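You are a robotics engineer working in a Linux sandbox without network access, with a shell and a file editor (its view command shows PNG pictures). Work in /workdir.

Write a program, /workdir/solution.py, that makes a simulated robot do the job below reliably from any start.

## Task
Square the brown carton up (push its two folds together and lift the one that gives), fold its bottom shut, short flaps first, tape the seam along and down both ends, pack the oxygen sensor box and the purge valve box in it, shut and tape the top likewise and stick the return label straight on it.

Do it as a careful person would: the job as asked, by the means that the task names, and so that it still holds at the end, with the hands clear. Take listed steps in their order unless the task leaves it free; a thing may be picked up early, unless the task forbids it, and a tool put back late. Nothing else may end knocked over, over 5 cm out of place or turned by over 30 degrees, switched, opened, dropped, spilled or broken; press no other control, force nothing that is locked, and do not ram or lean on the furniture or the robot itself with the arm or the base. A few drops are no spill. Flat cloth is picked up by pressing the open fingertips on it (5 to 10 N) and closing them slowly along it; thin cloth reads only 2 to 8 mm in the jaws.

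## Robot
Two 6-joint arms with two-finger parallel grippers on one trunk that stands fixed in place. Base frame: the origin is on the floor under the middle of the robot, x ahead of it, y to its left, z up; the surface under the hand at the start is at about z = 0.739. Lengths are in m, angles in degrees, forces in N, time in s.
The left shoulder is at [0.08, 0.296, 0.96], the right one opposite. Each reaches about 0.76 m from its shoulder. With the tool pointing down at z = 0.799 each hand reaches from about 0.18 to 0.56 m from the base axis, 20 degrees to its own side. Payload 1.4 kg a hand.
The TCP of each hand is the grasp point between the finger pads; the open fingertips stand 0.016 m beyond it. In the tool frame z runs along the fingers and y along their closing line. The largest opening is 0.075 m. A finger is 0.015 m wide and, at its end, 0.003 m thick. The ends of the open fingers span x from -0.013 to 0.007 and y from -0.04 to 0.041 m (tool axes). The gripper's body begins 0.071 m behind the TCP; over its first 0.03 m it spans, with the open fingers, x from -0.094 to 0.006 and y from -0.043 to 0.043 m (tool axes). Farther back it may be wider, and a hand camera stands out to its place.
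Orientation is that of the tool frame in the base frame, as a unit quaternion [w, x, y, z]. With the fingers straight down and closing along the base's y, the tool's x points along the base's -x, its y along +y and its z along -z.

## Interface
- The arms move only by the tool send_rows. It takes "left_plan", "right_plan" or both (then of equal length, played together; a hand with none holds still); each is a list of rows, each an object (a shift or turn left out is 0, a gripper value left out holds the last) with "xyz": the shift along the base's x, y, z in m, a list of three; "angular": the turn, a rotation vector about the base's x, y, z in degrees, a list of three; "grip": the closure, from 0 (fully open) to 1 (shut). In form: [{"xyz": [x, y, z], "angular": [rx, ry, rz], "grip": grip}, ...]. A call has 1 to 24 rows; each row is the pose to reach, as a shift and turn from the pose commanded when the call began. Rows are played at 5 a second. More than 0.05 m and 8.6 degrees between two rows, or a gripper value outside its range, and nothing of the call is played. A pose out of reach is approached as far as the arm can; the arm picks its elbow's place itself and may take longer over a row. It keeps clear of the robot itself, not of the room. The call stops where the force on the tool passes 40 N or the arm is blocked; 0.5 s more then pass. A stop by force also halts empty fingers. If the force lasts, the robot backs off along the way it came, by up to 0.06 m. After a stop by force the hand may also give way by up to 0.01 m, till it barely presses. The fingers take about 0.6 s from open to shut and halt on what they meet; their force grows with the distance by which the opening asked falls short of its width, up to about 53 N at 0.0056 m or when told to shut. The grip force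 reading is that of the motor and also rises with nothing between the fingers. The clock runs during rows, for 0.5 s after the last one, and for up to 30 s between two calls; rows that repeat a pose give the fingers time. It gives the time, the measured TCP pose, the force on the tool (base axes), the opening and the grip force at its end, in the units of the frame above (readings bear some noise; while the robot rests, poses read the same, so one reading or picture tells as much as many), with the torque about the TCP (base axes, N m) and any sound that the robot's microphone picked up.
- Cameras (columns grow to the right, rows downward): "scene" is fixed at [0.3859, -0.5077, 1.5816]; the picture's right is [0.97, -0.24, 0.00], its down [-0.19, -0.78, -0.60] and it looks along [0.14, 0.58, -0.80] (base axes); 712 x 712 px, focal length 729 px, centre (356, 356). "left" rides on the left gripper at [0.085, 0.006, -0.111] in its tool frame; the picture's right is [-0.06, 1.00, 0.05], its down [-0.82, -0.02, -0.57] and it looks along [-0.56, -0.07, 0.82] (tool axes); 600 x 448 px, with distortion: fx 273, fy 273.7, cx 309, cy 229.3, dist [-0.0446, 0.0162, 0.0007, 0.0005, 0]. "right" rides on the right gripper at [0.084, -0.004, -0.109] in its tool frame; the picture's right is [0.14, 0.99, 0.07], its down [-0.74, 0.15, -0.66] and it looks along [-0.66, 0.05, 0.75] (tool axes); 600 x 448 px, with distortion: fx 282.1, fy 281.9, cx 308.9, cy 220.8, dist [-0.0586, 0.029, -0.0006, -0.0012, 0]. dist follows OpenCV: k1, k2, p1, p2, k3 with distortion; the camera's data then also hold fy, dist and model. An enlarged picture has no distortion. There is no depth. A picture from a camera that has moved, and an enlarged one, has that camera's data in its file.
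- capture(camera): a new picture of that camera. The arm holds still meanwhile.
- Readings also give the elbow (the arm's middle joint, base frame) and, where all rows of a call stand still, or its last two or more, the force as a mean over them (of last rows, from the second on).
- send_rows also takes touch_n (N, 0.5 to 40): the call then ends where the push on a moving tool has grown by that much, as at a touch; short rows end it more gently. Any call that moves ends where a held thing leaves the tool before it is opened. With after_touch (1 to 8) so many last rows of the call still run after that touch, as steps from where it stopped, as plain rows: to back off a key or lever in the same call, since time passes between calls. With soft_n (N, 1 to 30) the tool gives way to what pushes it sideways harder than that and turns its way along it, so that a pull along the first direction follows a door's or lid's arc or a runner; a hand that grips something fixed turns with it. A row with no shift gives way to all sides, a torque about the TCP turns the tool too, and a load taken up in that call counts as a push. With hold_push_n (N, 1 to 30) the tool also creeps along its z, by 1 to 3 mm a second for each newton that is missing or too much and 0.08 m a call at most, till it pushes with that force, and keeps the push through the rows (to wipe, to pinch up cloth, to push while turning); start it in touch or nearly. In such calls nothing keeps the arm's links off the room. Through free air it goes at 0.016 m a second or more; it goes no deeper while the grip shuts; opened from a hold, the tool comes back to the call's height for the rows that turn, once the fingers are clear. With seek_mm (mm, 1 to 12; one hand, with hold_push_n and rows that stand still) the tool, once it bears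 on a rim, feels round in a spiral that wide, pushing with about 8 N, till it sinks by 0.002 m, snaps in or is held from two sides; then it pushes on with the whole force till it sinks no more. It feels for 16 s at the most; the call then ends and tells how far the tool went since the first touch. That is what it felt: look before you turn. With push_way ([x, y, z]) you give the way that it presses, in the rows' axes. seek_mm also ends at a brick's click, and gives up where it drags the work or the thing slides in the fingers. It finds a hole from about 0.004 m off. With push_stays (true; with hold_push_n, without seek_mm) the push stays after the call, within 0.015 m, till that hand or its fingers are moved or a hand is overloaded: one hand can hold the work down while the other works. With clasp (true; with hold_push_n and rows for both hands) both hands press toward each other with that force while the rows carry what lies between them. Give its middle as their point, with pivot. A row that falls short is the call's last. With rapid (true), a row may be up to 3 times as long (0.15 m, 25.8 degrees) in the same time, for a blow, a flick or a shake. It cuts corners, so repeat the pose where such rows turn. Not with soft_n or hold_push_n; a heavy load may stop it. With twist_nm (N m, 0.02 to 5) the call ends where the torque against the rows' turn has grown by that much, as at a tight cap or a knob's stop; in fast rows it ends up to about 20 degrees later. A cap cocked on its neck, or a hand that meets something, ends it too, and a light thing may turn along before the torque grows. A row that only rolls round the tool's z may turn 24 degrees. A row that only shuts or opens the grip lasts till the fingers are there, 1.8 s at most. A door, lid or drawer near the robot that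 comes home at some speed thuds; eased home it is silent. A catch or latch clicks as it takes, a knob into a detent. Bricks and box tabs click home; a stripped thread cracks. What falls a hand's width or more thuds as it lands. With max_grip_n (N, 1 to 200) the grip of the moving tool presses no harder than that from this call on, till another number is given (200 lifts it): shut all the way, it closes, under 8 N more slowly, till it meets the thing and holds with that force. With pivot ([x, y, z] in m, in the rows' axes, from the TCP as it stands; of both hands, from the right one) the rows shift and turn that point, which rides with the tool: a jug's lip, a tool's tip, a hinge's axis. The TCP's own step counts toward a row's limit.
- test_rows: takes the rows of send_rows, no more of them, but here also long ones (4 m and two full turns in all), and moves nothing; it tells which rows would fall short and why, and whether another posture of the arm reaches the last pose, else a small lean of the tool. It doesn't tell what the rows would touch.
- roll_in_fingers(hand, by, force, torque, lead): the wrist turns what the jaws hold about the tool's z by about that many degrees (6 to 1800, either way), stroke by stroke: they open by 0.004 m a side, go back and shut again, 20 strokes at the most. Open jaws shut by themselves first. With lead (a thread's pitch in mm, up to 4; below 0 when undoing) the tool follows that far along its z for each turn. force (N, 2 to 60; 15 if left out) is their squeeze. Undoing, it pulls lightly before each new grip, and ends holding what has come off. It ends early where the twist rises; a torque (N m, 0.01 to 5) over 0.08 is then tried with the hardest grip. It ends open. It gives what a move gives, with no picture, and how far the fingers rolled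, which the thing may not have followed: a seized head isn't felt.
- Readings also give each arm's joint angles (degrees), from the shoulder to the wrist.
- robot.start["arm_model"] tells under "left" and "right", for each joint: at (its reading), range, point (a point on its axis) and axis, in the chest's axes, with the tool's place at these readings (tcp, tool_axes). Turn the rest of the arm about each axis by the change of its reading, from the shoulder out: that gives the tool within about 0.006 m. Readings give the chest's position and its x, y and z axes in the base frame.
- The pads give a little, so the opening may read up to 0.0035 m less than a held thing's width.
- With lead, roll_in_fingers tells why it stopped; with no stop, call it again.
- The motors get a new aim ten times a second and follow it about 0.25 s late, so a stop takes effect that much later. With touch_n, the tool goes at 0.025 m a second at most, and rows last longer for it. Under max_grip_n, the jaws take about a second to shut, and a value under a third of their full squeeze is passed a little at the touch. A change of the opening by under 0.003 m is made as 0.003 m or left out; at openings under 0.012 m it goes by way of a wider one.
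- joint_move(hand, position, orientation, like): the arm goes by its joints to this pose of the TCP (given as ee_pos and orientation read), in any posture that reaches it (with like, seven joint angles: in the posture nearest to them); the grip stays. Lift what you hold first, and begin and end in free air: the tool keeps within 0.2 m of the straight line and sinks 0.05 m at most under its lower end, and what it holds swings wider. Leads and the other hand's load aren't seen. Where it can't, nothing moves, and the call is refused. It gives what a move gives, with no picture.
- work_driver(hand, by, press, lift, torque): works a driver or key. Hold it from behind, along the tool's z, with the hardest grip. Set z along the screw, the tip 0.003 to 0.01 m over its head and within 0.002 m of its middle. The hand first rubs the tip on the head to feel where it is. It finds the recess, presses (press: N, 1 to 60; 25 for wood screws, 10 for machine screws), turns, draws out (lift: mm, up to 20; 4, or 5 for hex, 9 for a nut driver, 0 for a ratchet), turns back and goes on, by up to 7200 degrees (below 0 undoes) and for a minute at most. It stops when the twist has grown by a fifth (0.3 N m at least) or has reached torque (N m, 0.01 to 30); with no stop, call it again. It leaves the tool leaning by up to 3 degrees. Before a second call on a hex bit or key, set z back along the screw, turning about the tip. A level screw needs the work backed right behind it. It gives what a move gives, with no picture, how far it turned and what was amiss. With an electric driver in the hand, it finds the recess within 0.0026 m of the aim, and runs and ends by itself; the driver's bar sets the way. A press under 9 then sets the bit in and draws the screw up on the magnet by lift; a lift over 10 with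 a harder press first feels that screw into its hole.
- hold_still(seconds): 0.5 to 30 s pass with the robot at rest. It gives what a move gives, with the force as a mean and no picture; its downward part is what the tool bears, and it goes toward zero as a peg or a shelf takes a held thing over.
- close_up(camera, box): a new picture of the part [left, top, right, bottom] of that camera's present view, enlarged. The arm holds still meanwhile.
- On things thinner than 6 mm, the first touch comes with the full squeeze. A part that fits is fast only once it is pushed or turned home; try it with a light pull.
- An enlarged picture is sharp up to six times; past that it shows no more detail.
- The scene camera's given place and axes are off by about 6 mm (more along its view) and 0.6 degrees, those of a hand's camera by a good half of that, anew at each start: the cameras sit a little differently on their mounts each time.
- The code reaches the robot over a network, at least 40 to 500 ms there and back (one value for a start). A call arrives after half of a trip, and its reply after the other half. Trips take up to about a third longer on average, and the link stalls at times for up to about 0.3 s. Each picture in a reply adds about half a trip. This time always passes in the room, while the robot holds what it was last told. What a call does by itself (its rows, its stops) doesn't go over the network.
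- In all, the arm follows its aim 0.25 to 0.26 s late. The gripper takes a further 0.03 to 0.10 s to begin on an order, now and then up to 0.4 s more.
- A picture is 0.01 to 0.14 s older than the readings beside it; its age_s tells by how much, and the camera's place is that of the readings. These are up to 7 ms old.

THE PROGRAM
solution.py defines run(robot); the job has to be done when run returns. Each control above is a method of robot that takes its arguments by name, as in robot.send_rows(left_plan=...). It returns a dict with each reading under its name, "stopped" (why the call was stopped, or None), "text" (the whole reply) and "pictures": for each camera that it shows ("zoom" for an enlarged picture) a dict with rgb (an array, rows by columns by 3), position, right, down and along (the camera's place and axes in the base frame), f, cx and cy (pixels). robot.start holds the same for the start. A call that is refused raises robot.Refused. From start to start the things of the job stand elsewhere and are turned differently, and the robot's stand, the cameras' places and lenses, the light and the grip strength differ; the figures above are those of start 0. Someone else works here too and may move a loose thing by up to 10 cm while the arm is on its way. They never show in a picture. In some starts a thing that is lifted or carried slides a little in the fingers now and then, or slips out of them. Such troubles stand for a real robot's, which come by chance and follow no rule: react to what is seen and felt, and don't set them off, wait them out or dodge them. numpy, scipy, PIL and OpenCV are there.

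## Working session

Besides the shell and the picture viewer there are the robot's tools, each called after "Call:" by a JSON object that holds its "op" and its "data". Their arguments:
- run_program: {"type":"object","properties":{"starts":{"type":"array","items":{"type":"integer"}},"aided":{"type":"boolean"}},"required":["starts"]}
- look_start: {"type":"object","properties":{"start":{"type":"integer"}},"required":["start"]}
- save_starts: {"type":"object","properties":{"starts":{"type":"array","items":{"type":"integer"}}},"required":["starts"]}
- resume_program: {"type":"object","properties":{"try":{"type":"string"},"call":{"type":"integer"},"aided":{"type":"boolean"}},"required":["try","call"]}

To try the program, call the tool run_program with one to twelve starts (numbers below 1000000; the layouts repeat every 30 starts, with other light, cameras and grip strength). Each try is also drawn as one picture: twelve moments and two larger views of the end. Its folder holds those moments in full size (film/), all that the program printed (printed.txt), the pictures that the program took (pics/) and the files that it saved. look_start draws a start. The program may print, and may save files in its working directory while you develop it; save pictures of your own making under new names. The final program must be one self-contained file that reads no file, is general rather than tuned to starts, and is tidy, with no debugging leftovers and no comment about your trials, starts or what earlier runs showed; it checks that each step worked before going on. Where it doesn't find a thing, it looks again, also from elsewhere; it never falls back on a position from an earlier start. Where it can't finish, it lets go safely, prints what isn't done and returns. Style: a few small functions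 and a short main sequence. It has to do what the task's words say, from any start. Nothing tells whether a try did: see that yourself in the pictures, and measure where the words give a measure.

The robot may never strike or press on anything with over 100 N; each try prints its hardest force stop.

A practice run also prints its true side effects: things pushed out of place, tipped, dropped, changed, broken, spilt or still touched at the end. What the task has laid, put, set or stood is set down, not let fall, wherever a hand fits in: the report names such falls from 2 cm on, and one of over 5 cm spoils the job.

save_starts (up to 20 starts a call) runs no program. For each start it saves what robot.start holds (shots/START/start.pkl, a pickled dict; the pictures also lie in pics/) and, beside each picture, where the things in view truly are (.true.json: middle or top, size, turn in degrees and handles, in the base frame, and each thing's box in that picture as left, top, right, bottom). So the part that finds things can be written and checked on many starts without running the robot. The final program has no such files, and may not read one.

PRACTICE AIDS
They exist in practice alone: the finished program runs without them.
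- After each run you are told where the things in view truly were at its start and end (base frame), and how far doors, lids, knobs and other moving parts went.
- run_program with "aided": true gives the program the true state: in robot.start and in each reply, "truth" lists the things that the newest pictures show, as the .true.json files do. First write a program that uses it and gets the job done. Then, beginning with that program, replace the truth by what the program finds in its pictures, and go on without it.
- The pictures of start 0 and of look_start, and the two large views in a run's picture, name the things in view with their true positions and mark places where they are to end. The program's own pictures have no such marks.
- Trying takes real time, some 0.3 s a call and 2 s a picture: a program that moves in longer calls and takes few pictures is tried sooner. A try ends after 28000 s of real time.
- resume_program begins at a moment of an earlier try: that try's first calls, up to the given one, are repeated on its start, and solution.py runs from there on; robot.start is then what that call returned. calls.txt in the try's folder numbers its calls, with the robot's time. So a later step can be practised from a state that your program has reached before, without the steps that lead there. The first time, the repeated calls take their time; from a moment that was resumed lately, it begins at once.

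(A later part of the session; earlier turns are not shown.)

```bash
cd /workdir && cat src/a_geom.py src/b_arm.py
```

```text
from contextlib import suppress

import numpy as np
import cv2
from scipy.optimize import least_squares
from scipy.spatial.transform import Rotation

HANDS = ("left", "right")
X, Y, Z = np.eye(3)


class Failed(Exception):
    """A step of the job could not be done."""


class Stopped(Failed):
    """The robot ended a move early."""


class Slipped(Failed):
    """A thing has left the hand."""


# ------------------------------------- geometry (for single items and for stacks)

def vec(*values):
    return np.stack(np.broadcast_arrays(*values), axis=-1).astype(float)


def length(v):
    return np.linalg.norm(v, axis=-1)


def unit(v):
    return np.asarray(v, float) / length(v)[..., None]


def sind(degrees):
    return np.sin(np.radians(degrees))


def cosd(degrees):
    return np.cos(np.radians(degrees))


def angle_of(y, x):
    return np.degrees(np.arctan2(y, x))


def heading(v):
    return angle_of(v[..., 1], v[..., 0])


def wrap(degrees, period=360.0):
    return (degrees + period / 2) % period - period / 2


def from_turn(turn):
    turn = np.radians(np.asarray(turn, float))
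    return Rotation.from_rotvec(turn.reshape(-1, 3)).as_matrix().reshape(turn.shape + (3,))


def turn_of(R):
    return np.degrees(Rotation.from_matrix(R.reshape(-1, 3, 3)).as_rotvec()).reshape(R.shape[:-1])


def rot(axis, degrees):
    return from_turn(unit(axis) * np.asarray(degrees, float)[..., None])


def pose(p=(0, 0, 0), R=np.eye(3)):
    T = np.zeros(np.broadcast_shapes(np.shape(p)[:-1], R.shape[:-2]) + (4, 4))
    T[..., :3, :3], T[..., :3, 3], T[..., 3, 3] = R, p, 1
    return T


def turned(axis, degrees):
    return pose(R=rot(axis, degrees))


def inv(T):
    return np.linalg.inv(T)


def apply(T, points):
    """One pose on any points, or a stack of poses on one point."""
    return np.asarray(points, float) @ np.swapaxes(T[..., :3, :3], -1, -2) + T[..., :3, 3]


def spread_out(T, points):
    """Each pose of a stack on all of the points."""
    return points @ np.swapaxes(T[..., :3, :3], -1, -2) + T[..., None, :3, 3]


def shifted(T, shift):
    return pose(shift) @ T


def difference(T, origin):
    return np.r_[T[:3, 3] - origin[:3, 3], turn_of(T[:3, :3] @ origin[:3, :3].T)]


def close_to(T, other, distance, degrees):
    gap = difference(T, other)
    return length(gap[:3]) < distance and length(gap[3:]) < degrees


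def blend(A, B, share):
    step = share * difference(B, A)
    return pose(A[:3, 3] + step[:3], from_turn(step[3:]) @ A[:3, :3])


def aim(fingers, camera_side):
    """Tool axes with z along `fingers` and x as near to `camera_side` as that allows."""
    y = unit(np.cross(fingers, camera_side))
    z = np.broadcast_to(unit(fingers), y.shape)
    return np.stack([np.cross(y, z), y, z], axis=-1)


def fit(misses, start, spread, scales, guess=None):
    """Least squares that shrug off outliers, coarse to fine; `spread` tells how far `start` may be off."""
    x, spread = np.array(start if guess is None else guess, float), np.asarray(spread, float)
    for scale in scales:
        miss = misses(x)
        slope = np.column_stack([(misses(x + step) - miss) * 1e3 for step in np.diag(spread * 1e-3)])
        weight = 1 / (scale ** 2 + miss ** 2)
        normal = slope.T @ (slope * weight[:, None]) + np.eye(len(x))
        x -= spread * np.linalg.solve(normal, slope.T @ (miss * weight) + (x - start) / spread)
    return x


def search(cost, low, high, count=300, rounds=7):
    """The values between two bounds that cost least: tried at random, then ever closer around the best."""
    dice, low, high = np.random.default_rng(0), np.array(low, float), np.array(high, float)
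    tried = dice.uniform(low, high, (2 * count, len(low)))
    for k in range(rounds):
        best = tried[np.argsort(cost(tried))[:12]]
        scatter = dice.normal(size=(count, len(low))) * (high - low) * 0.14 * 0.65 ** k * dice.uniform(0.3, 1, (count, 1))
        tried = np.r_[best, np.clip(best[dice.integers(12, size=count)] + scatter, low, high)]
    return best[0]


# ---------------------------------------------------------------- kinematics

SIDE = {"left": 1.0, "right": -1.0}
OTHER = {"left": "right", "right": "left"}
SHOULDER_AHEAD, UPPER_ARM, FOREARM, WRIST_LINK = 0.02, 0.264, vec(0.245, 0, 0.06), 0.074
WRIST_TO_TCP = vec(0.044, 0, 0.1663)
FINGER_END = vec(0, 0, 0.016)
TOOL_AT_ZERO = np.column_stack([-Z, Y, X])
JOINT_AXES = (Z, Y, Y, Y, -Z, X)
JOINT_LOW, JOINT_HIGH = vec(-148, -88, 2, -88, -88, -118), vec(173, 118, 175, 88, 88, 118)
LINK_MASSES = ((1, 1.4, (0, 0, 0.13)), (2, 1.0, (0.12, 0, 0.05)), (3, 0.45, (0.06, 0, 0.03)),
               (4, 0.4, (0.03, 0, 0)), (6, 0.65, (-0.03, 0, -0.09)))
JOINT_STIFFNESS = np.radians(vec(78, 78, 78, 10.5, 10.5, 10.5))


def arm_foot(hand):
    return vec(0.06, 0.3 * SIDE[hand], 0.96)


def link_frames(hand, q):
    """Frames at the six joints and at the TCP; q is counted alike on both arms."""
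    frames = [pose(arm_foot(hand))]
    shifts = (0 * X, SHOULDER_AHEAD * X, UPPER_ARM * Z, FOREARM, WRIST_LINK * X, 0 * X)
    for shift, axis, angle in zip(shifts, JOINT_AXES, np.moveaxis(q - vec(0, 0, 90, 0, 0, 0), -1, 0)):
        frames.append(frames[-1] @ pose(shift, rot(axis, angle)))
    return frames[1:] + [frames[-1] @ pose(TOOL_AT_ZERO @ WRIST_TO_TCP, TOOL_AT_ZERO)]


def tool_pose(hand, q):
    return link_frames(hand, q)[-1]


def solve_joints(hand, T):
    """Joint angles for a tool pose, and the degrees left to the nearest limit (below 0: out of reach)."""
    wrist = apply(T, -WRIST_TO_TCP) - arm_foot(hand)
    yaw = heading(wrist)
    R = rot(Z, -yaw) @ T[..., :3, :3] @ TOOL_AT_ZERO.T
    pitch = wrap(angle_of(-R[..., 2, 0], R[..., 0, 0]) - 60) + 60
    swing = -np.degrees(np.arcsin(np.clip(R[..., 1, 0], -1, 1)))
    roll = angle_of(-R[..., 1, 2], R[..., 1, 1])
    out = length(wrist[..., :2]) - SHOULDER_AHEAD - WRIST_LINK * cosd(pitch)
    up = wrist[..., 2] + WRIST_LINK * sind(pitch)
    span, fore = np.hypot(out, up), length(FOREARM)
    bend = np.degrees(np.arccos(np.clip((span ** 2 - UPPER_ARM ** 2 - fore ** 2) / (2 * UPPER_ARM * fore), -1, 1)))
    lean = angle_of(out, up) - angle_of(fore * sind(bend), UPPER_ARM + fore * cosd(bend))
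    elbow = bend + angle_of(FOREARM[2], FOREARM[0])
    q = vec(yaw, lean, elbow, pitch + 90 - lean - elbow, swing, roll)
    return q, np.minimum(np.minimum(q - JOINT_LOW, JOINT_HIGH - q).min(-1), (UPPER_ARM + fore - 0.002 - span) * 500)


def within_reach(hand, T):
    """The pose itself, or the nearest one that keeps the joints off their limits."""
    q, spare = solve_joints(hand, T)
    if spare >= 1:
        return T
    low, high = np.maximum(JOINT_LOW + 1.5, vec(-180, -180, 29, -180, -180, -180)), JOINT_HIGH - 1.5

    def miss(joints):
        return difference(tool_pose(hand, joints), T) * vec(1000, 1000, 1000, 0.5, 0.5, 0.5)

    return tool_pose(hand, least_squares(miss, np.clip(q, low + 1, high - 1), bounds=(low, high), xtol=1e-4).x)


def joint_torques(frames, point, force, link=5):
    """What a force at a point of a link does to the joints before it."""
    axes = np.array([F[:3, :3] @ axis for F, axis in zip(frames, JOINT_AXES)])
    levers = point - np.array([F[:3, 3] for F in frames[:6]])
    return np.sum(np.cross(levers, force) * axes, axis=1) * (np.arange(6) <= link)


def weight_torques(frames):
    return sum(joint_torques(frames, apply(frames[link], at), -9.81 * mass * Z, link) for link, mass, at in LINK_MASSES)


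def joint_give(load, way):
    """Degrees by which the links lie off their motors: they sag under load and have some play."""
    return (vec(0.04, 0.045, 0.01, 0.2, 0.25, 0.6) * load + vec(0, 0, 0, 0.08, 0.15, 0.03) * np.tanh(load / 0.05)
            - vec(0.18, 0.04, 0, 0, 0.04, 0.03) * way)


def joint_lag(load, way):
    """Degrees by which friction keeps the motors behind their aim."""
    return way * (vec(0.25, 0.23, 0.48, 0.18, 0.44, 0.4) + vec(0, 0.055, 0, 0.22, 0, 0) * abs(load)) \
        - vec(0, 0.018, 0.008, 0, 0, 0) * load


def read_joints(reply, hand):
    a, s = reply[hand + "_joint angles"], -SIDE[hand]
    return vec(s * a[0], a[1], a[3], a[4], s * (a[5] - 90), s * a[6])


def read_pose(reply, hand):
    w, x, y, z = reply[hand + "_orientation"]
    return pose(reply[hand + "_ee_pos"], Rotation.from_quat([x, y, z, w]).as_matrix())


def camera_pose(picture):
    axes = np.column_stack([picture[axis] for axis in ("right", "down", "along")])
    return pose(picture["position"], Rotation.from_matrix(axes).as_matrix())


# -------------------------------------------------------------------- motion

def too_long(step):
    return length(step[:3]) > 0.0495 or length(step[3:]) > 8.55


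class Arm:
    """What is known of one arm: its errors, where it is meant to be and what it was told."""

    def __init__(self, hand, reply):
        self.hand, self.zero, self.eye, self.stand = hand, np.zeros(6), np.eye(4), np.eye(4)
        self.way, self.trim, self.push = np.zeros(6), np.zeros(6), np.zeros(3)
        self.told = self.goal = read_pose(reply, hand)
        self.mount, self.cast, self.unsure = np.eye(4), np.zeros(3, np.float32), False
        self.carry()
        self.note(reply)

    def carry(self, weight=0.0, middle=FINGER_END, end=FINGER_END, balls=()):
        """Tells what the hand holds, in the tool's frame: its weight, its working end and its shape."""
        self.weight, self.middle, self.end, self.held = weight, middle, end, balls

    def burden(self, frames):
        return joint_torques(frames, apply(frames[6], self.middle), -self.weight * Z) \
            + joint_torques(frames, apply(frames[6], self.end), -self.push)

    def note(self, reply):
        self.read = read_pose(reply, self.hand)
        self.force, self.width = np.array(reply[self.hand + "_wrist_force"]), reply[self.hand + "_grip_width"]

    def joints(self):
        """The links' true angles, but for the errors of their zeros."""
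        q = solve_joints(self.hand, self.read)[0]
        frames = link_frames(self.hand, q)
        return q + joint_give(weight_torques(frames) + self.burden(frames), self.way)

    def at(self):
        return self.stand @ tool_pose(self.hand, self.joints() + self.zero)

    def tip(self):
        return apply(self.at(), self.end)

    def order_for(self, T, push):
        """The pose to ask for, so that the hand truly gets to T and pushes with that force there."""
        q, before = (solve_joints(self.hand, inv(self.stand) @ place)[0] for place in (T, self.goal))
        frames = link_frames(self.hand, q)
        self.way = np.clip(self.way + (q - before) / 0.12, -1, 1)
        self.goal, self.push = T, push
        burden = self.burden(frames)
        load = weight_torques(frames) + burden
        motors = q - self.zero - joint_give(load, self.way) + joint_lag(load, self.way) - burden / JOINT_STIFFNESS + self.trim
        return within_reach(self.hand, tool_pose(self.hand, motors))


class Arms(dict):
    """Moves the hands through true poses in the base frame."""

    def __init__(self, robot):
        super().__init__({hand: Arm(hand, robot.start) for hand in HANDS})
        self.robot = robot

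    def play(self, waiting, grips, options):
        """Sends rows of ordered poses, in as many calls as it takes."""
        hands = list(waiting[0])
        while waiting:
            origin = {hand: self[hand].told for hand in hands}
            plans, last = {hand: [] for hand in hands}, {hand: np.zeros(6) for hand in hands}
            while waiting and all(len(plans[hand]) < 24 and length(last[hand][3:]) < 160 for hand in hands):
                row = {hand: difference(T, origin[hand]) for hand, T in waiting[0].items()}
                if any(too_long(row[hand] - last[hand]) for hand in hands):
                    waiting.insert(0, {hand: blend(self[hand].told, T, 0.5) for hand, T in waiting[0].items()})
                    continue
                for hand, T in waiting.pop(0).items():
                    self[hand].told, last[hand] = T, row[hand]
                    closure = {"grip": float(grips[hand])} if grips and hand in grips else {}
                    plans[hand].append({"xyz": row[hand][:3].tolist(), "angular": row[hand][3:].tolist(), **closure})
            self.reply = self.robot.send_rows(**{hand + "_plan": rows for hand, rows in plans.items()}, **options)
            before = {hand: arm.read for hand, arm in self.items()}
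            for arm in self.values():
                arm.note(self.reply)
            stopped = self.reply["stopped"] or ("out of reach" if "out of reach" in self.reply["text"] else None)
            if stopped:
                for hand in HANDS if self.reply["stopped"] else hands:
                    arm = self[hand]
                    arm.told, arm.push = arm.read if hand in hands else before[hand], np.zeros(3)
                    arm.goal, arm.unsure = arm.at(), True
                raise (Slipped if "left the tool" in stopped else Stopped)(stopped.split(";")[0])

    def move(self, speed=0.15, spin=38.0, grips=None, push=None, left=None, right=None, **options):
        """Moves one hand or both through poses, in straight lines and in step with each other."""
        goals = {hand: [goal] if isinstance(goal, np.ndarray) else list(goal)
                 for hand, goal in zip(HANDS, (left, right)) if goal is not None}
        paths = {hand: [self[hand].goal] for hand in goals}
        for k in range(max(len(goal) for goal in goals.values())):
            legs = {hand: (paths[hand][-1], goal[min(k, len(goal) - 1)]) for hand, goal in goals.items()}
            gaps = [difference(B, A) for A, B in legs.values()]
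            seconds = max(max(length(gap[:3]) / speed, length(gap[3:]) / spin) for gap in gaps)
            steps = max(1, int(np.ceil(5 * seconds - 1e-6)))
            for hand, (A, B) in legs.items():
                paths[hand] += [blend(A, B, (i + 1) / steps) for i in range(steps)]
        orders = {}
        for hand, path in paths.items():
            forces = np.linspace(self[hand].push, (push or {}).get(hand, np.zeros(3)), len(path))
            orders[hand] = [self[hand].order_for(T, force) for T, force in zip(path[1:], forces[1:])]
        self.play([dict(zip(orders, row)) for row in zip(*orders.values())], grips, options)

    def settle(self, hand):
        """In free air: takes out the offset that a stop may have left between the orders and the arm."""
        arm = self[hand]
        miss = difference(arm.at(), arm.goal)
        if arm.unsure:
            arm.unsure = False
            arm.told = pose(arm.told[:3, 3] + miss[:3], from_turn(miss[3:]) @ arm.told[:3, :3])
            self.move(**{hand: [arm.goal] * 2})

    def swing(self, grips=None, **goals):
        """Goes to poses through free air, turning all joints evenly."""
        ends = {hand: [solve_joints(hand, T)[0] for T in (self[hand].goal, goal)] for hand, goal in goals.items()}
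        steps = max(2, int(max(np.abs(b - a).max() for a, b in ends.values()) / 20) + 1)
        self.move(0.22, 40, grips, **{
            hand: [tool_pose(hand, a + (b - a) * i / steps) for i in range(1, steps)] + [goals[hand]]
            for hand, (a, b) in ends.items()})

    def press(self, **forces):
        self.move(push=forces, **{hand: [self[hand].goal] * 3 for hand in forces})

    def grip(self, hand, closure, **options):
        self.play([{hand: self[hand].told}], {hand: closure}, options)
        return self[hand].width
```

```bash
cd /workdir && cat src/c2_shapes.py src/g_bench.py src/g2_room.py src/h0_open.py
```

```text
# -------------------------------------------------------------------- shapes

BOARD, LONG, SHORT, DEEP, FLAP, SLOT = 0.0035, 0.24, 0.17, 0.101, 0.0865, 0.007
FRONT, RIGHT, BACK, LEFT = range(4)
BOXES = {"green": vec(0.0435, 0.0255, 0.0215), "blue": vec(0.061, 0.0215, 0.0185)}
GUN, FEEDER, LABEL = vec(0.154, 0.063, 0.029), vec(0.059, 0.06, 0.0375), vec(0.057, 0.038, 0.0002)
GUN_RED = [(pose((-0.0865, -0.0175, 0)), vec(0.064, 0.0095, 0.0147))] \
    + [(pose((0.037, 0.01, 0.026), rot(Z, angle)), vec(0.0375, 0.01, 0.0005)) for angle in range(0, 180, 30)]
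LABEL_WHITE = [(pose(-0.0105 * X), vec(0.0485, 0.038, 0.0002))]


def tube_middle(opening):
    """The carton's frame, from the outside of its front wall: x along that wall, y away from the working end, z inwards."""
    return pose(BOARD * Z + SHORT / 2 * vec(cosd(opening), 0, sind(opening)))


def wall_frames(opening):
    """The middle of each wall in the carton's frame: x along the wall, y along the tube, z inwards."""
    rise = SHORT * vec(cosd(opening), 0, sind(opening))
    a, b = (-LONG * X - rise) / 2, (LONG * X - rise) / 2
    creases = (a, b, b + rise, a + rise, a)
    return [pose((creases[k] + creases[k + 1]) / 2, rot(-Y, angle)) @ pose(-BOARD / 2 * Z)
            for k, angle in enumerate((0, opening, 180, 180 + opening))]


def flap_frame(walls, end, side, angle):
    """On a flap's crease: x along it, y as on its wall while it is unfolded, z inwards."""
    return walls[side] @ pose(end * (DEEP / 2 - BOARD * (side % 2)) * Y, rot(X, end * angle))


def carton_blocks(frame, opening, flaps=np.zeros(8)):
    walls, blocks = wall_frames(opening), []
    for side, span in enumerate((LONG, SHORT, LONG, SHORT)):
        blocks.append((frame @ walls[side], vec(span, DEEP, BOARD) / 2))
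        for end, angle in ((-1, flaps[side]), (1, flaps[4 + side])):
            blocks.append((frame @ flap_frame(walls, end, side, angle) @ pose(end * FLAP / 2 * Y),
                           vec(span - SLOT, FLAP, BOARD) / 2))
    return blocks


def corners(low, high):
    return np.array([(x, y, z) for x in (low[0], high[0]) for y in (low[1], high[1]) for z in (low[2], high[2])])


def dots(blocks):
    """Points that fill the blocks."""
    grids = [vec(*np.meshgrid(*(np.linspace(-h, h, int(h / 0.02) + 1 + (h > 0.005)) for h in half))) for _, half in blocks]
    return np.concatenate([apply(T, grid.reshape(-1, 3)) for (T, _), grid in zip(blocks, grids)])


def arm_hulls(hand, q, width):
    """The arm as convex pieces, each given by its corners."""
    frames = link_frames(hand, q)
    sections = ((0.016, -0.007, 0.003), (-0.024, -0.04, 0.011), (-0.056, -0.09, 0.027))
    hand_pieces = [[(x, side * (width / 2 + y), z) for z, back, thick in sections[k:k + 2]
                    for x in (back, 0.007) for y in (0, thick)] for side in (-1, 1) for k in (0, 1)]
    hand_pieces += [corners((-0.094, -0.047, -0.09), (0.007, 0.047, -0.055)),
                    corners((-0.076, -0.032, -0.2), (-0.012, 0.032, -0.09)),
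                    corners((-0.02, -0.008, -0.13), (0.08, 0.008, -0.114)),
                    corners((0.072, -0.018, -0.135), (0.104, 0.018, -0.103))]
    return [apply(frames[6], piece) for piece in hand_pieces] + [
        apply(frames[3], corners((-0.035, -0.04, -0.035), (0.108, 0.04, 0.1))),
        apply(frames[2], corners((-0.04, -0.04, 0.0), (0.25, 0.04, 0.095))),
        apply(frames[1], corners((-0.04, -0.045, -0.04), (0.04, 0.045, 0.3)))]


# ------------------------------------------------- what is known of the work

NAMES = dict(green="purge valve box", blue="oxygen sensor box", gun="tape gun", label="return label")
SIDES = ((-0.4, 0, 1), (0.4, 0.3, 1), (-1, -0.3, 0.8))


class Carton:
    def __init__(self, frame, opening=2.0, flaps=np.zeros(8)):
        self.frame, self.opening, self.flaps = frame, opening, np.array(flaps, float)

    def blocks(self):
        return carton_blocks(self.frame, self.opening, self.flaps)

    def moved(self, frame):
        return Carton(frame, self.opening, self.flaps)

    def reversed(self):
        """The same carton with its other end as the one to work on."""
        return Carton(self.frame @ turned(X, 180), 180 - self.opening, self.flaps[[6, 5, 4, 7, 2, 1, 0, 3]])

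    def tumbled(self):
        """The carton on each of the three other sides that it may roll onto."""
        return [self.moved(self.frame @ turned(X, angle)).at_height(self.lowest()) for angle in (90, 180, 270)]

    def front(self):
        return self.frame @ inv(tube_middle(self.opening))

    def opened(self, opening):
        """The lying carton with its walls raised to that angle."""
        return Carton(self.front() @ tube_middle(opening), opening, self.flaps)

    def face(self):
        """The middle of the working end when it is shut: x along the seam, z outwards."""
        return self.frame @ turned(X, 90) @ pose((DEEP + BOARD) / 2 * Z)

    def folded(self, sides, angle):
        carton = self.moved(self.frame)
        carton.flaps[:4][list(sides)] = angle
        return carton

    def is_shut(self):
        return min(self.flaps[[FRONT, BACK]]) > 78

    def hinge(self, side, angle):
        return self.frame @ flap_frame(wall_frames(self.opening), -1, side, angle)

    def on_flap(self, side, angle, radius, off=0.0):
        """A point over the outside of a flap at the working end."""
        return apply(self.hinge(side, angle), (0, -radius, -BOARD / 2 - off))

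    def balance(self):
        """Its centre of mass, in its own frame."""
        blocks = carton_blocks(np.eye(4), self.opening, self.flaps)
        return np.average([T[:3, 3] for T, _ in blocks], axis=0, weights=[half.prod() for _, half in blocks])

    def bulk(self):
        """One block around all of it, in its own frame."""
        points = dots(carton_blocks(np.eye(4), self.opening, self.flaps))
        return pose((points.min(0) + points.max(0)) / 2), np.ptp(points, axis=0) / 2

    def lowest(self):
        return min(T[2, 3] - abs(T[2, :3]) @ half for T, half in self.blocks())

    def at_height(self, z):
        return self.moved(shifted(self.frame, (z - self.lowest()) * Z))


def match_carton(views, guess):
    """Fits the carton from a guess on: the share that fits and the carton."""
    def shaped(x):
        walls = Carton(nudged(guess.frame, x), guess.opening + x[4], guess.flaps).at_height(guess.lowest() + x[2])
        return Carton(walls.frame, walls.opening, guess.flaps + x[5:])

    flat, shut = guess.opening < 10, np.repeat(np.all(guess.flaps.reshape(2, 4) == 90, 1), 4)
    spread = np.r_[0.03, 0.03, 0.002, 10, 0.1 if flat or shut.any() else 10, np.where(shut | flat, 0.1, 3)]
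    x, share = fit_shape(views, lambda x: shaped(x).blocks(), np.zeros(13), spread, "brown", (24, 16, 10, 6, 4, 3))
    x[2], x[5:] = 0, np.where(abs(x[5:]) < 6, 0, x[5:])
    return share, shaped(x)


def read_flaps(views, carton):
    """Tries the flaps of the working end at all angles and keeps those at which their edges show best."""
    def support(side, angle):
        blocks = carton.folded([side], angle).blocks()
        edges = [find_edges(view, blocks, "brown", 3) for view in views]
        return np.sum(1 / (1 + (edge_misses(views, edges, blocks) / 2) ** 2)) - 0.35 * sum(len(edge[0]) for edge in edges) \
            - min(8, abs(angle - carton.flaps[side]))

    for side in (FRONT, BACK, LEFT, RIGHT):
        if side == LEFT and carton.is_shut():
            break
        carton = carton.folded([side], max([carton.flaps[side], *range(0, 125, 4)], key=lambda angle: support(side, angle)))
    return carton


class Bench:
    """The table with the things on it, and the arms' ways between them."""

    def __init__(self, arms, front, edges):
        self.arms, self.level, self.edges = arms, front[2, 3], edges
        self.carton, self.things, self.homes, self.loads = Carton(front @ tube_middle(2)), {}, {}, {}

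    def blocks(self, carton=None, without=()):
        table = (pose((0.75, -0.2, self.level - 0.05)), vec(0.55, 1, 0.05))
        gone = [*without, *(name for name, _ in self.loads.values())]
        return [table] + [block for name, block in self.things.items() if name not in gone] + (carton or self.carton).blocks()

    def inside(self, points):
        """How far points are from the table's nearest edge."""
        return np.min([apply(inv(edge), points)[..., 0] for edge in self.edges], 0)

    def balls(self, hand, *poses):
        """The arm with what it holds, where it is or at all of these poses."""
        arm = self.arms[hand]
        middles, radii = arm_balls(hand, solve_joints(hand, np.array(poses or [arm.goal]))[0], arm.width, arm.held)
        return middles.reshape(-1, 3), np.tile(radii, len(middles))

    def go(self, hand, T, closure=None):
        arm = self.arms[hand]
        if solve_joints(hand, T)[1] < -8:
            raise Failed(f"the {hand} hand does not reach that far")
        way = plan_way(hand, arm.goal, T, self.blocks(), self.balls(OTHER[hand]), arm.width, arm.held)
        self.arms.move(0.22, 40, None if closure is None else {hand: closure}, **{hand: way})
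        self.arms.settle(hand)

    def withdraw(self, *hands):
        """Lifts hands off what they press on and takes them out of the way."""
        for hand in hands:
            if self.arms[hand].push.any():
                self.arms.move(**{hand: self.arms[hand].goal})
                self.arms.move(**{hand: shifted(self.arms[hand].goal, 0.04 * Z)})
            self.go(hand, tool_pose(hand, vec(20 * SIDE[hand], -10, 100, 70, 0, 0)))

    def turn_to(self, hand, point, side, distance):
        """Aims the hand's camera at a point, from that side of it as far as the arm can."""
        mount, blocks, other = self.arms[hand].mount, self.blocks(), self.balls(OTHER[hand])
        blocks = [(T, half + 0.02) for T, half in blocks]

        def cost(q):
            T = tool_pose(hand, q)
            sight = point - (T @ mount)[:, :3, 3]
            return risk(hand, T, blocks, other, 0.0, self.arms[hand].held, 0) + 30 * (length(sight) - distance) ** 2 \
                + 8 * (1 - np.sum((T @ mount)[:, :3, :3] @ unit((0, -0.3, 1)) * unit(sight), 1)) + (1 + unit(sight) @ unit(side))

        self.go(hand, tool_pose(hand, search(cost, (-80, -40, 30, -60, -75, -105), (80, 70, 150, 80, 75, 105))))

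    def look(self, hand, point, side, distance=0.36):
        self.turn_to(hand, point, side, distance)
        return View(self.arms, hand)

    def find(self, name, hand, views, radius=0.2):
        """Finds a thing in the views, around where it was; else the hand looks for it from other sides."""
        frame, half = self.things[name]
        sectors = range(0, 360, 60) if name == "gun" else (-60, 0, 60)
        for side in [None] * bool(views) + list(SIDES):
            views = views + [self.look(hand, frame[:3, 3], side)] if side else views
            matches = [match_thing(views, name, frame, half)]
            fallen = [(shifted(frame, (self.level + size[2] - frame[2, 3]) * Z), size) for size in (half, half[[0, 2, 1]])]
            for near, size in [(frame, half)] + fallen * (name in BOXES):
                if best_of(matches)[0] < 0.6:
                    roughs = locate(views, *looks_of(name, size), near, radius, sectors)[:3]
                    matches += [match_thing(views, name, rough, size) for rough in roughs]
            if best_of(matches)[0] > 0.52:
                self.things[name] = best_of(matches)[1:]
                return
        raise Failed(f"the {NAMES[name]} is not to be seen")

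    def see_carton(self, *others):
        """Looks how the carton lies: as it is thought to, or in one of the other ways. A surprise gets more looks."""
        views, guesses = [], [self.carton, *others]
        for side in SIDES:
            for hand in HANDS:
                self.turn_to(hand, self.carton.frame[:3, 3], vec(*side) + 0.5 * SIDE[hand] * Y, 0.4)
            views += [View(self.arms, hand) for hand in HANDS]
            matches = [match_carton(views, self.carton)]
            for guess in guesses if matches[0][0] < 0.65 else []:
                roughs = [guess.frame] + locate(views, "brown", [guess.bulk()], guess.frame, 0.25, (-60, 0, 60))
                matches += [match_carton(views, guess.moved(rough)) for rough in roughs]
            carton = match_carton(views, best_of(matches)[1])[1]
            share, carton = match_carton(views, read_flaps(views, carton) if carton.frame[2, 1] < -0.9 else carton)
            if share > 0.5 and (side == SIDES[-1] or abs(carton.flaps - self.carton.flaps).max() < 15):
                self.carton = carton
                return
        raise Failed("the carton is not to be seen")

    def reach_for(self, name, hand, plan, height, closure):
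        """Brings the hand down on a thing, and follows if that has been moved meanwhile; gives the grasp."""
        for _ in range(4):
            grasp = plan()
            self.go(hand, shifted(self.things[name][0] @ grasp, height * Z), closure)
            self.find(name, hand, [View(self.arms, hand)])
            pick = self.things[name][0] @ grasp
            if close_to(self.arms[hand].goal, shifted(pick, height * Z), 0.012, 6):
                self.arms.move(0.08, **{hand: [shifted(pick, 0.8 * height * Z), pick]})
                return grasp
        raise Failed(f"the {NAMES[name]} is out of reach")

    def take(self, name, hand, grasp, width, force):
        self.loads[hand] = name, grasp
        if abs(self.arms.grip(hand, 1, max_grip_n=force) - width) > 0.3 * width:
            self.release(hand, self.things[name][0], 0.075)
            raise Failed(f"the hand did not get hold of the {NAMES[name]}")

    def release(self, hand, place, width):
        name = self.loads.pop(hand)[0]
        self.things[name] = place, self.things[name][1]
        self.arms[hand].carry()
        self.arms.move(**{hand: self.arms[hand].goal})
        self.arms.grip(hand, 1 - width / 0.075, max_grip_n=200)


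# ------------------------------------------- looking round and making room

LOOKOUTS = (((-25, 32, 68, 81, 9, 42), (25, 20, 94, 79, 12, 54)),
            ((-45, -22, 131, 25, -18, 99), (13, 8, 53, 80, -35, 106)),
            ((-48, -2, 92, 79, -46, 78), (-36, -2, 134, 29, -52, 51)),
            ((22, -14, 95, 79, 4, 73), (-44, 22, 112, 42, -54, 33)),
            ((-31, 31, 82, 81, -26, -7), (17, 28, 75, 80, -3, -43)),
            ((3, 8, 133, 11, 51, -89), (20, -12, 72, 80, 50, -101)),
            ((0, 15, 54, 77, 54, -105), (54, -12, 120, 42, 53, -77)),
            ((-25, 0, 100, 80, 0, -10), (-15, 0, 100, 80, 0, 10)))


def survey(arms):
    """Looks at the table from many sides, which also shows the arms' errors, and finds the things on it."""
    views = []
    for postures in LOOKOUTS:
        arms.swing(dict(left=1, right=1), **{hand: tool_pose(hand, vec(*q)) for hand, q in zip(HANDS, postures)})
        views += [View(arms, hand) for hand in HANDS]
    calibration, flat = Calibration(arms, views), [(tube_middle(0), vec((LONG + SHORT) / 2, DEEP / 2 + FLAP, BOARD))]
    front = calibration.level_on(locate(views, "brown", flat, pose((0.45, -0.15, 0.74), rot(Z, -90)), 0.4, (-50, 0, 50))[0])
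    balance_colours(arms, views, front)
    bench = Bench(arms, front, table_edges(views, front[2, 3]))
    foot = locate(views, "pale", [(pose(0.03 * X), vec(0.03, 0.215, 0))], pose((0.75, -0.15, bench.level)), 0.33, (-30, 30))[0]
    bench.things["leaflet"] = foot @ turned(Y, -60) @ pose((0.15, 0, -0.02)), vec(0.15, 0.22, 0.02)
    for name, half, hand, height in (("green", BOXES["green"], "left", 0), ("blue", BOXES["blue"], "left", 0),
                                     ("label", LABEL, "left", 2 * FEEDER[2]), ("gun", GUN, "right", 0)):
        bench.things[name] = pose((0.5, 0.35 * SIDE[hand] - 0.2, bench.level + height + half[2])), half
        bench.find(name, hand, views, 0.4)
    bench.things["feeder"] = bench.things["label"][0] @ pose((0.026, 0, -FEEDER[2])), FEEDER
    bench.spots = Spots(bench)
    return bench


def choose_spot(bench, cartons, wish, slack, inset, awkward=lambda frames: 0):
    """Where the carton, in all these shapes, has room and is that far in on the table. `wish` tells where the arms
    work best: distance and bearing from the left arm's foot, and heading; `slack` how much each of them may differ."""
    points = dots([block for carton in cartons for block in carton.blocks()])
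    fixtures = [bench.things[name] for name in ("leaflet", "feeder", "label")]

    def placed(x):
        distance, bearing, turn = np.moveaxis(wish + x * slack, -1, 0)
        return pose(arm_foot("left") * (1, 1, 0) + vec(distance * cosd(bearing), distance * sind(bearing), bench.level), rot(Z, turn))

    def cost(x):
        room = gaps(spread_out(placed(x), points), 0, fixtures).min(-1)
        lacks = np.maximum(0, [0.035 - room, inset - bench.inside(placed(x)[:, :3, 3])])
        return np.sum(x ** 2, 1) + np.sum((lacks / 0.012) ** 2, 0) + 5 * awkward(placed(x))

    x = search(cost, (-4, -4, -4), (4, 4, 4), 100)
    return placed(x) @ cartons[0].frame


class Spots:
    """Where the carton is to be for each part of the job, and the room that it takes there."""

    def __init__(self, bench):
        flat = Carton(tube_middle(2))
        tube = Carton(turned(X, -90), 90).at_height(0)
        lying, upright = (Carton(turned(X, tilt), 90, np.repeat((0, 90), 4)).at_height(0) for tilt in (0, -90))
        self.flat = choose_spot(bench, [flat, flat.opened(136)], vec(0.56, -41, -98), vec(0.07, 10, 12), 0.14, opening_risk)
        self.bottom_up = choose_spot(bench, [tube], vec(0.55, -46.5, -55), vec(0.02, 4, 6), 0.1)
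        self.lying = choose_spot(bench, [lying], vec(0.57, -44, -90), vec(0.025, 5, 10), 0.1)
        self.top_up = choose_spot(bench, [upright], vec(0.48, -45, -63), vec(0.012, 4, 5), 0.09)
        self.room = flat.moved(self.flat).opened(136).blocks() + [(self.flat @ pose((0.26, -0.03, 0)), vec(0.06, 0.1, 0.1))] + [
            (frame @ carton.bulk()[0], carton.bulk()[1]) for carton, frame in
            ((flat, bench.carton.frame), (flat, self.flat), (tube, self.bottom_up), (lying, self.lying), (upright, self.top_up))]


def crowding(bench, name, frame, margin, others=True):
    """0 where a thing is well on the table and that far from the carton's room and from the other things."""
    blocks = bench.spots.room + [block for other, block in bench.things.items() if others and other != name]
    points = dots([(np.eye(4), bench.things[name][1])])
    balls = GUN_BALLS if name == "gun" else np.c_[points, np.zeros(len(points))]
    room = gaps(spread_out(frame, balls[:, :3]), balls[:, 3], blocks).min(-1)
    return np.sum((np.maximum(0, [margin - room, 0.07 - bench.inside(frame[..., :3, 3])]) / 0.02) ** 2, 0)


def free_place(bench, name, margin, low, high, awkward):
    """A place for a thing between two bounds for x, y and heading: free, handy and not far from where it is."""
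    frame, half = bench.things[name]

    def placed(x):
        return pose(vec(x[..., 0], x[..., 1], bench.level + half[2]), rot(Z, x[..., 2]))

    x = search(lambda x: crowding(bench, name, placed(x), margin) + awkward(placed(x)) + length(x[:, :2] - frame[:2, 3]), low, high)
    return placed(x)


# ---------------------------------------------------- squaring the carton up

LOWER_FINGER = FINGER_END - 0.025 * Y


def slide_carton(bench, goal):
    """Presses a fingertip of either hand on the flat carton and slides it."""
    arms, paths, beside, down = bench.arms, {}, None, dict(left=-5 * Z, right=-5 * Z)
    frames = [blend(bench.carton.frame, goal, share) for share in np.linspace(0, 1, 4)]
    for hand in HANDS:
        points = [apply(frame, (-0.13 * SIDE[hand], -0.01, 0.003)) for frame in frames]
        paths[hand] = plan_stroke(hand, points, [(bench.blocks(), beside)] * 4, lambda T, k: 1 + T[:, 2, 2], 25)
        beside = bench.balls(hand, *paths[hand])
    for hand in HANDS:
        bench.go(hand, shifted(paths[hand][0], 0.03 * Z), 1)
    arms.move(0.05, **{hand: paths[hand][0] for hand in HANDS})
    arms.press(**down)
    arms.move(0.06, 20, push=down, **paths)
    ends = {hand: path[-1] for hand, path in paths.items()}
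    for _ in range(2):
        lags = {hand: (apply(T, FINGER_END) - arms[hand].tip()) * (1, 1, 0) for hand, T in ends.items()}
        arms.move(0.06, push=down, **{hand: shifted(arms[hand].goal, lag) for hand, lag in lags.items()})
    arms.move(0.06, **ends)
    arms.move(**{hand: shifted(T, 0.04 * Z) for hand, T in ends.items()})
    bench.carton = bench.carton.moved(goal)
    bench.see_carton()


def on_ledge(front, across, height, lean=30):
    return front @ fingertip(vec(0.025, across, height), rot(X, lean) @ aim(-Z, -X))


def at_fold(front, along, height, lean=45):
    """The open right hand with the end of its lower finger there."""
    return front @ pose((along, -0.035, height), rot(Y, lean) @ aim(-Z, -Y)) @ pose(-LOWER_FINGER)


def on_wall(front, angle):
    along, _, height = vec(0.117, 0, BOARD) + rot(Y, -angle) @ (0.158, 0, -BOARD)
    return at_fold(front, along, height, np.interp(angle, (45, 90), (45, 55)))


def opening_risk(front):
    return sum(risk("left", on_ledge(front, *place), [], margin=0.005) for place in ((-0.13, 0.004, 16), (-0.15, 0.03))) \
        + sum(risk("right", T, []) for T in (at_fold(front, 0.305, 0.03), on_wall(front, 45)))


def raise_walls(bench):
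    """Holds the lower layer down by the ledge of its flap, pushes the right fold at the left one and lifts it, and
    holds it well past upright until the creases have set, so that the carton springs back to square."""
    arms, front, first = bench.arms, bench.carton.front(), bench.carton.opening
    bench.go("left", on_ledge(front, -0.15, 0.03), 1)
    arms.move(0.06, left=on_ledge(front, -0.148, 0.0075, 16))
    arms.move(0.03, left=on_ledge(front, -0.129, 0.0075, 16))
    arms.move(0.005, 15, push=dict(left=front[:3, :3] @ (0, 2, -8)), left=on_ledge(front, -0.131, 0.004, 16))
    arms.move(0.005, 15, push=dict(left=front[:3, :3] @ (0, 3, -12)), left=on_ledge(front, -0.131, 0.004))
    bench.go("right", at_fold(front, 0.305, 0.03), 1 / 3)
    arms["right"].carry(end=LOWER_FINGER)
    arms.move(0.04, push=dict(right=-1.5 * Z), right=at_fold(front, 0.303, 0.002))
    arms.move(0.03, push=dict(right=-1.5 * Z - 3.5 * front[:3, 0]), right=at_fold(front, 0.285, 0.002))
    for angles in ((5,), (10, 20, 30, 45)):
        arms.move(0.04, push=dict(right=-3 * front[:3, 0] * (first < 10)),
                  right=[at_fold(front, 0.115 + SHORT * cosd(a), SHORT * sind(a) - 0.004) for a in angles])
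    arms.move(0.12, right=[on_wall(front, angle) for angle in range(50, 141, 6)])
    arms.robot.hold_still(seconds=9)
    arms.move(0.12, right=[on_wall(front, angle) for angle in range(135, 40, -10)])
    arms["right"].carry()
    bench.carton = bench.carton.opened(90)
    arms.move(left=on_ledge(front, -0.13, 0.006))
    arms.move(0.08, grips=dict(right=1), left=on_ledge(front, -0.152, 0.03), right=arms["right"].goal)


def square_up(bench):
    bench.see_carton()
    for slack in (0.012, 0.015, 0.02):
        if bench.carton.opening < 10 and not close_to(bench.carton.frame, bench.spots.flat, slack, 300 * slack):
            slide_carton(bench, bench.spots.flat)
    raise_walls(bench)
    bench.see_carton(*(bench.carton.opened(angle) for angle in (2, 25, 55)))
    if bench.carton.opening < 82:
        raise Failed("the carton did not stay open")
```

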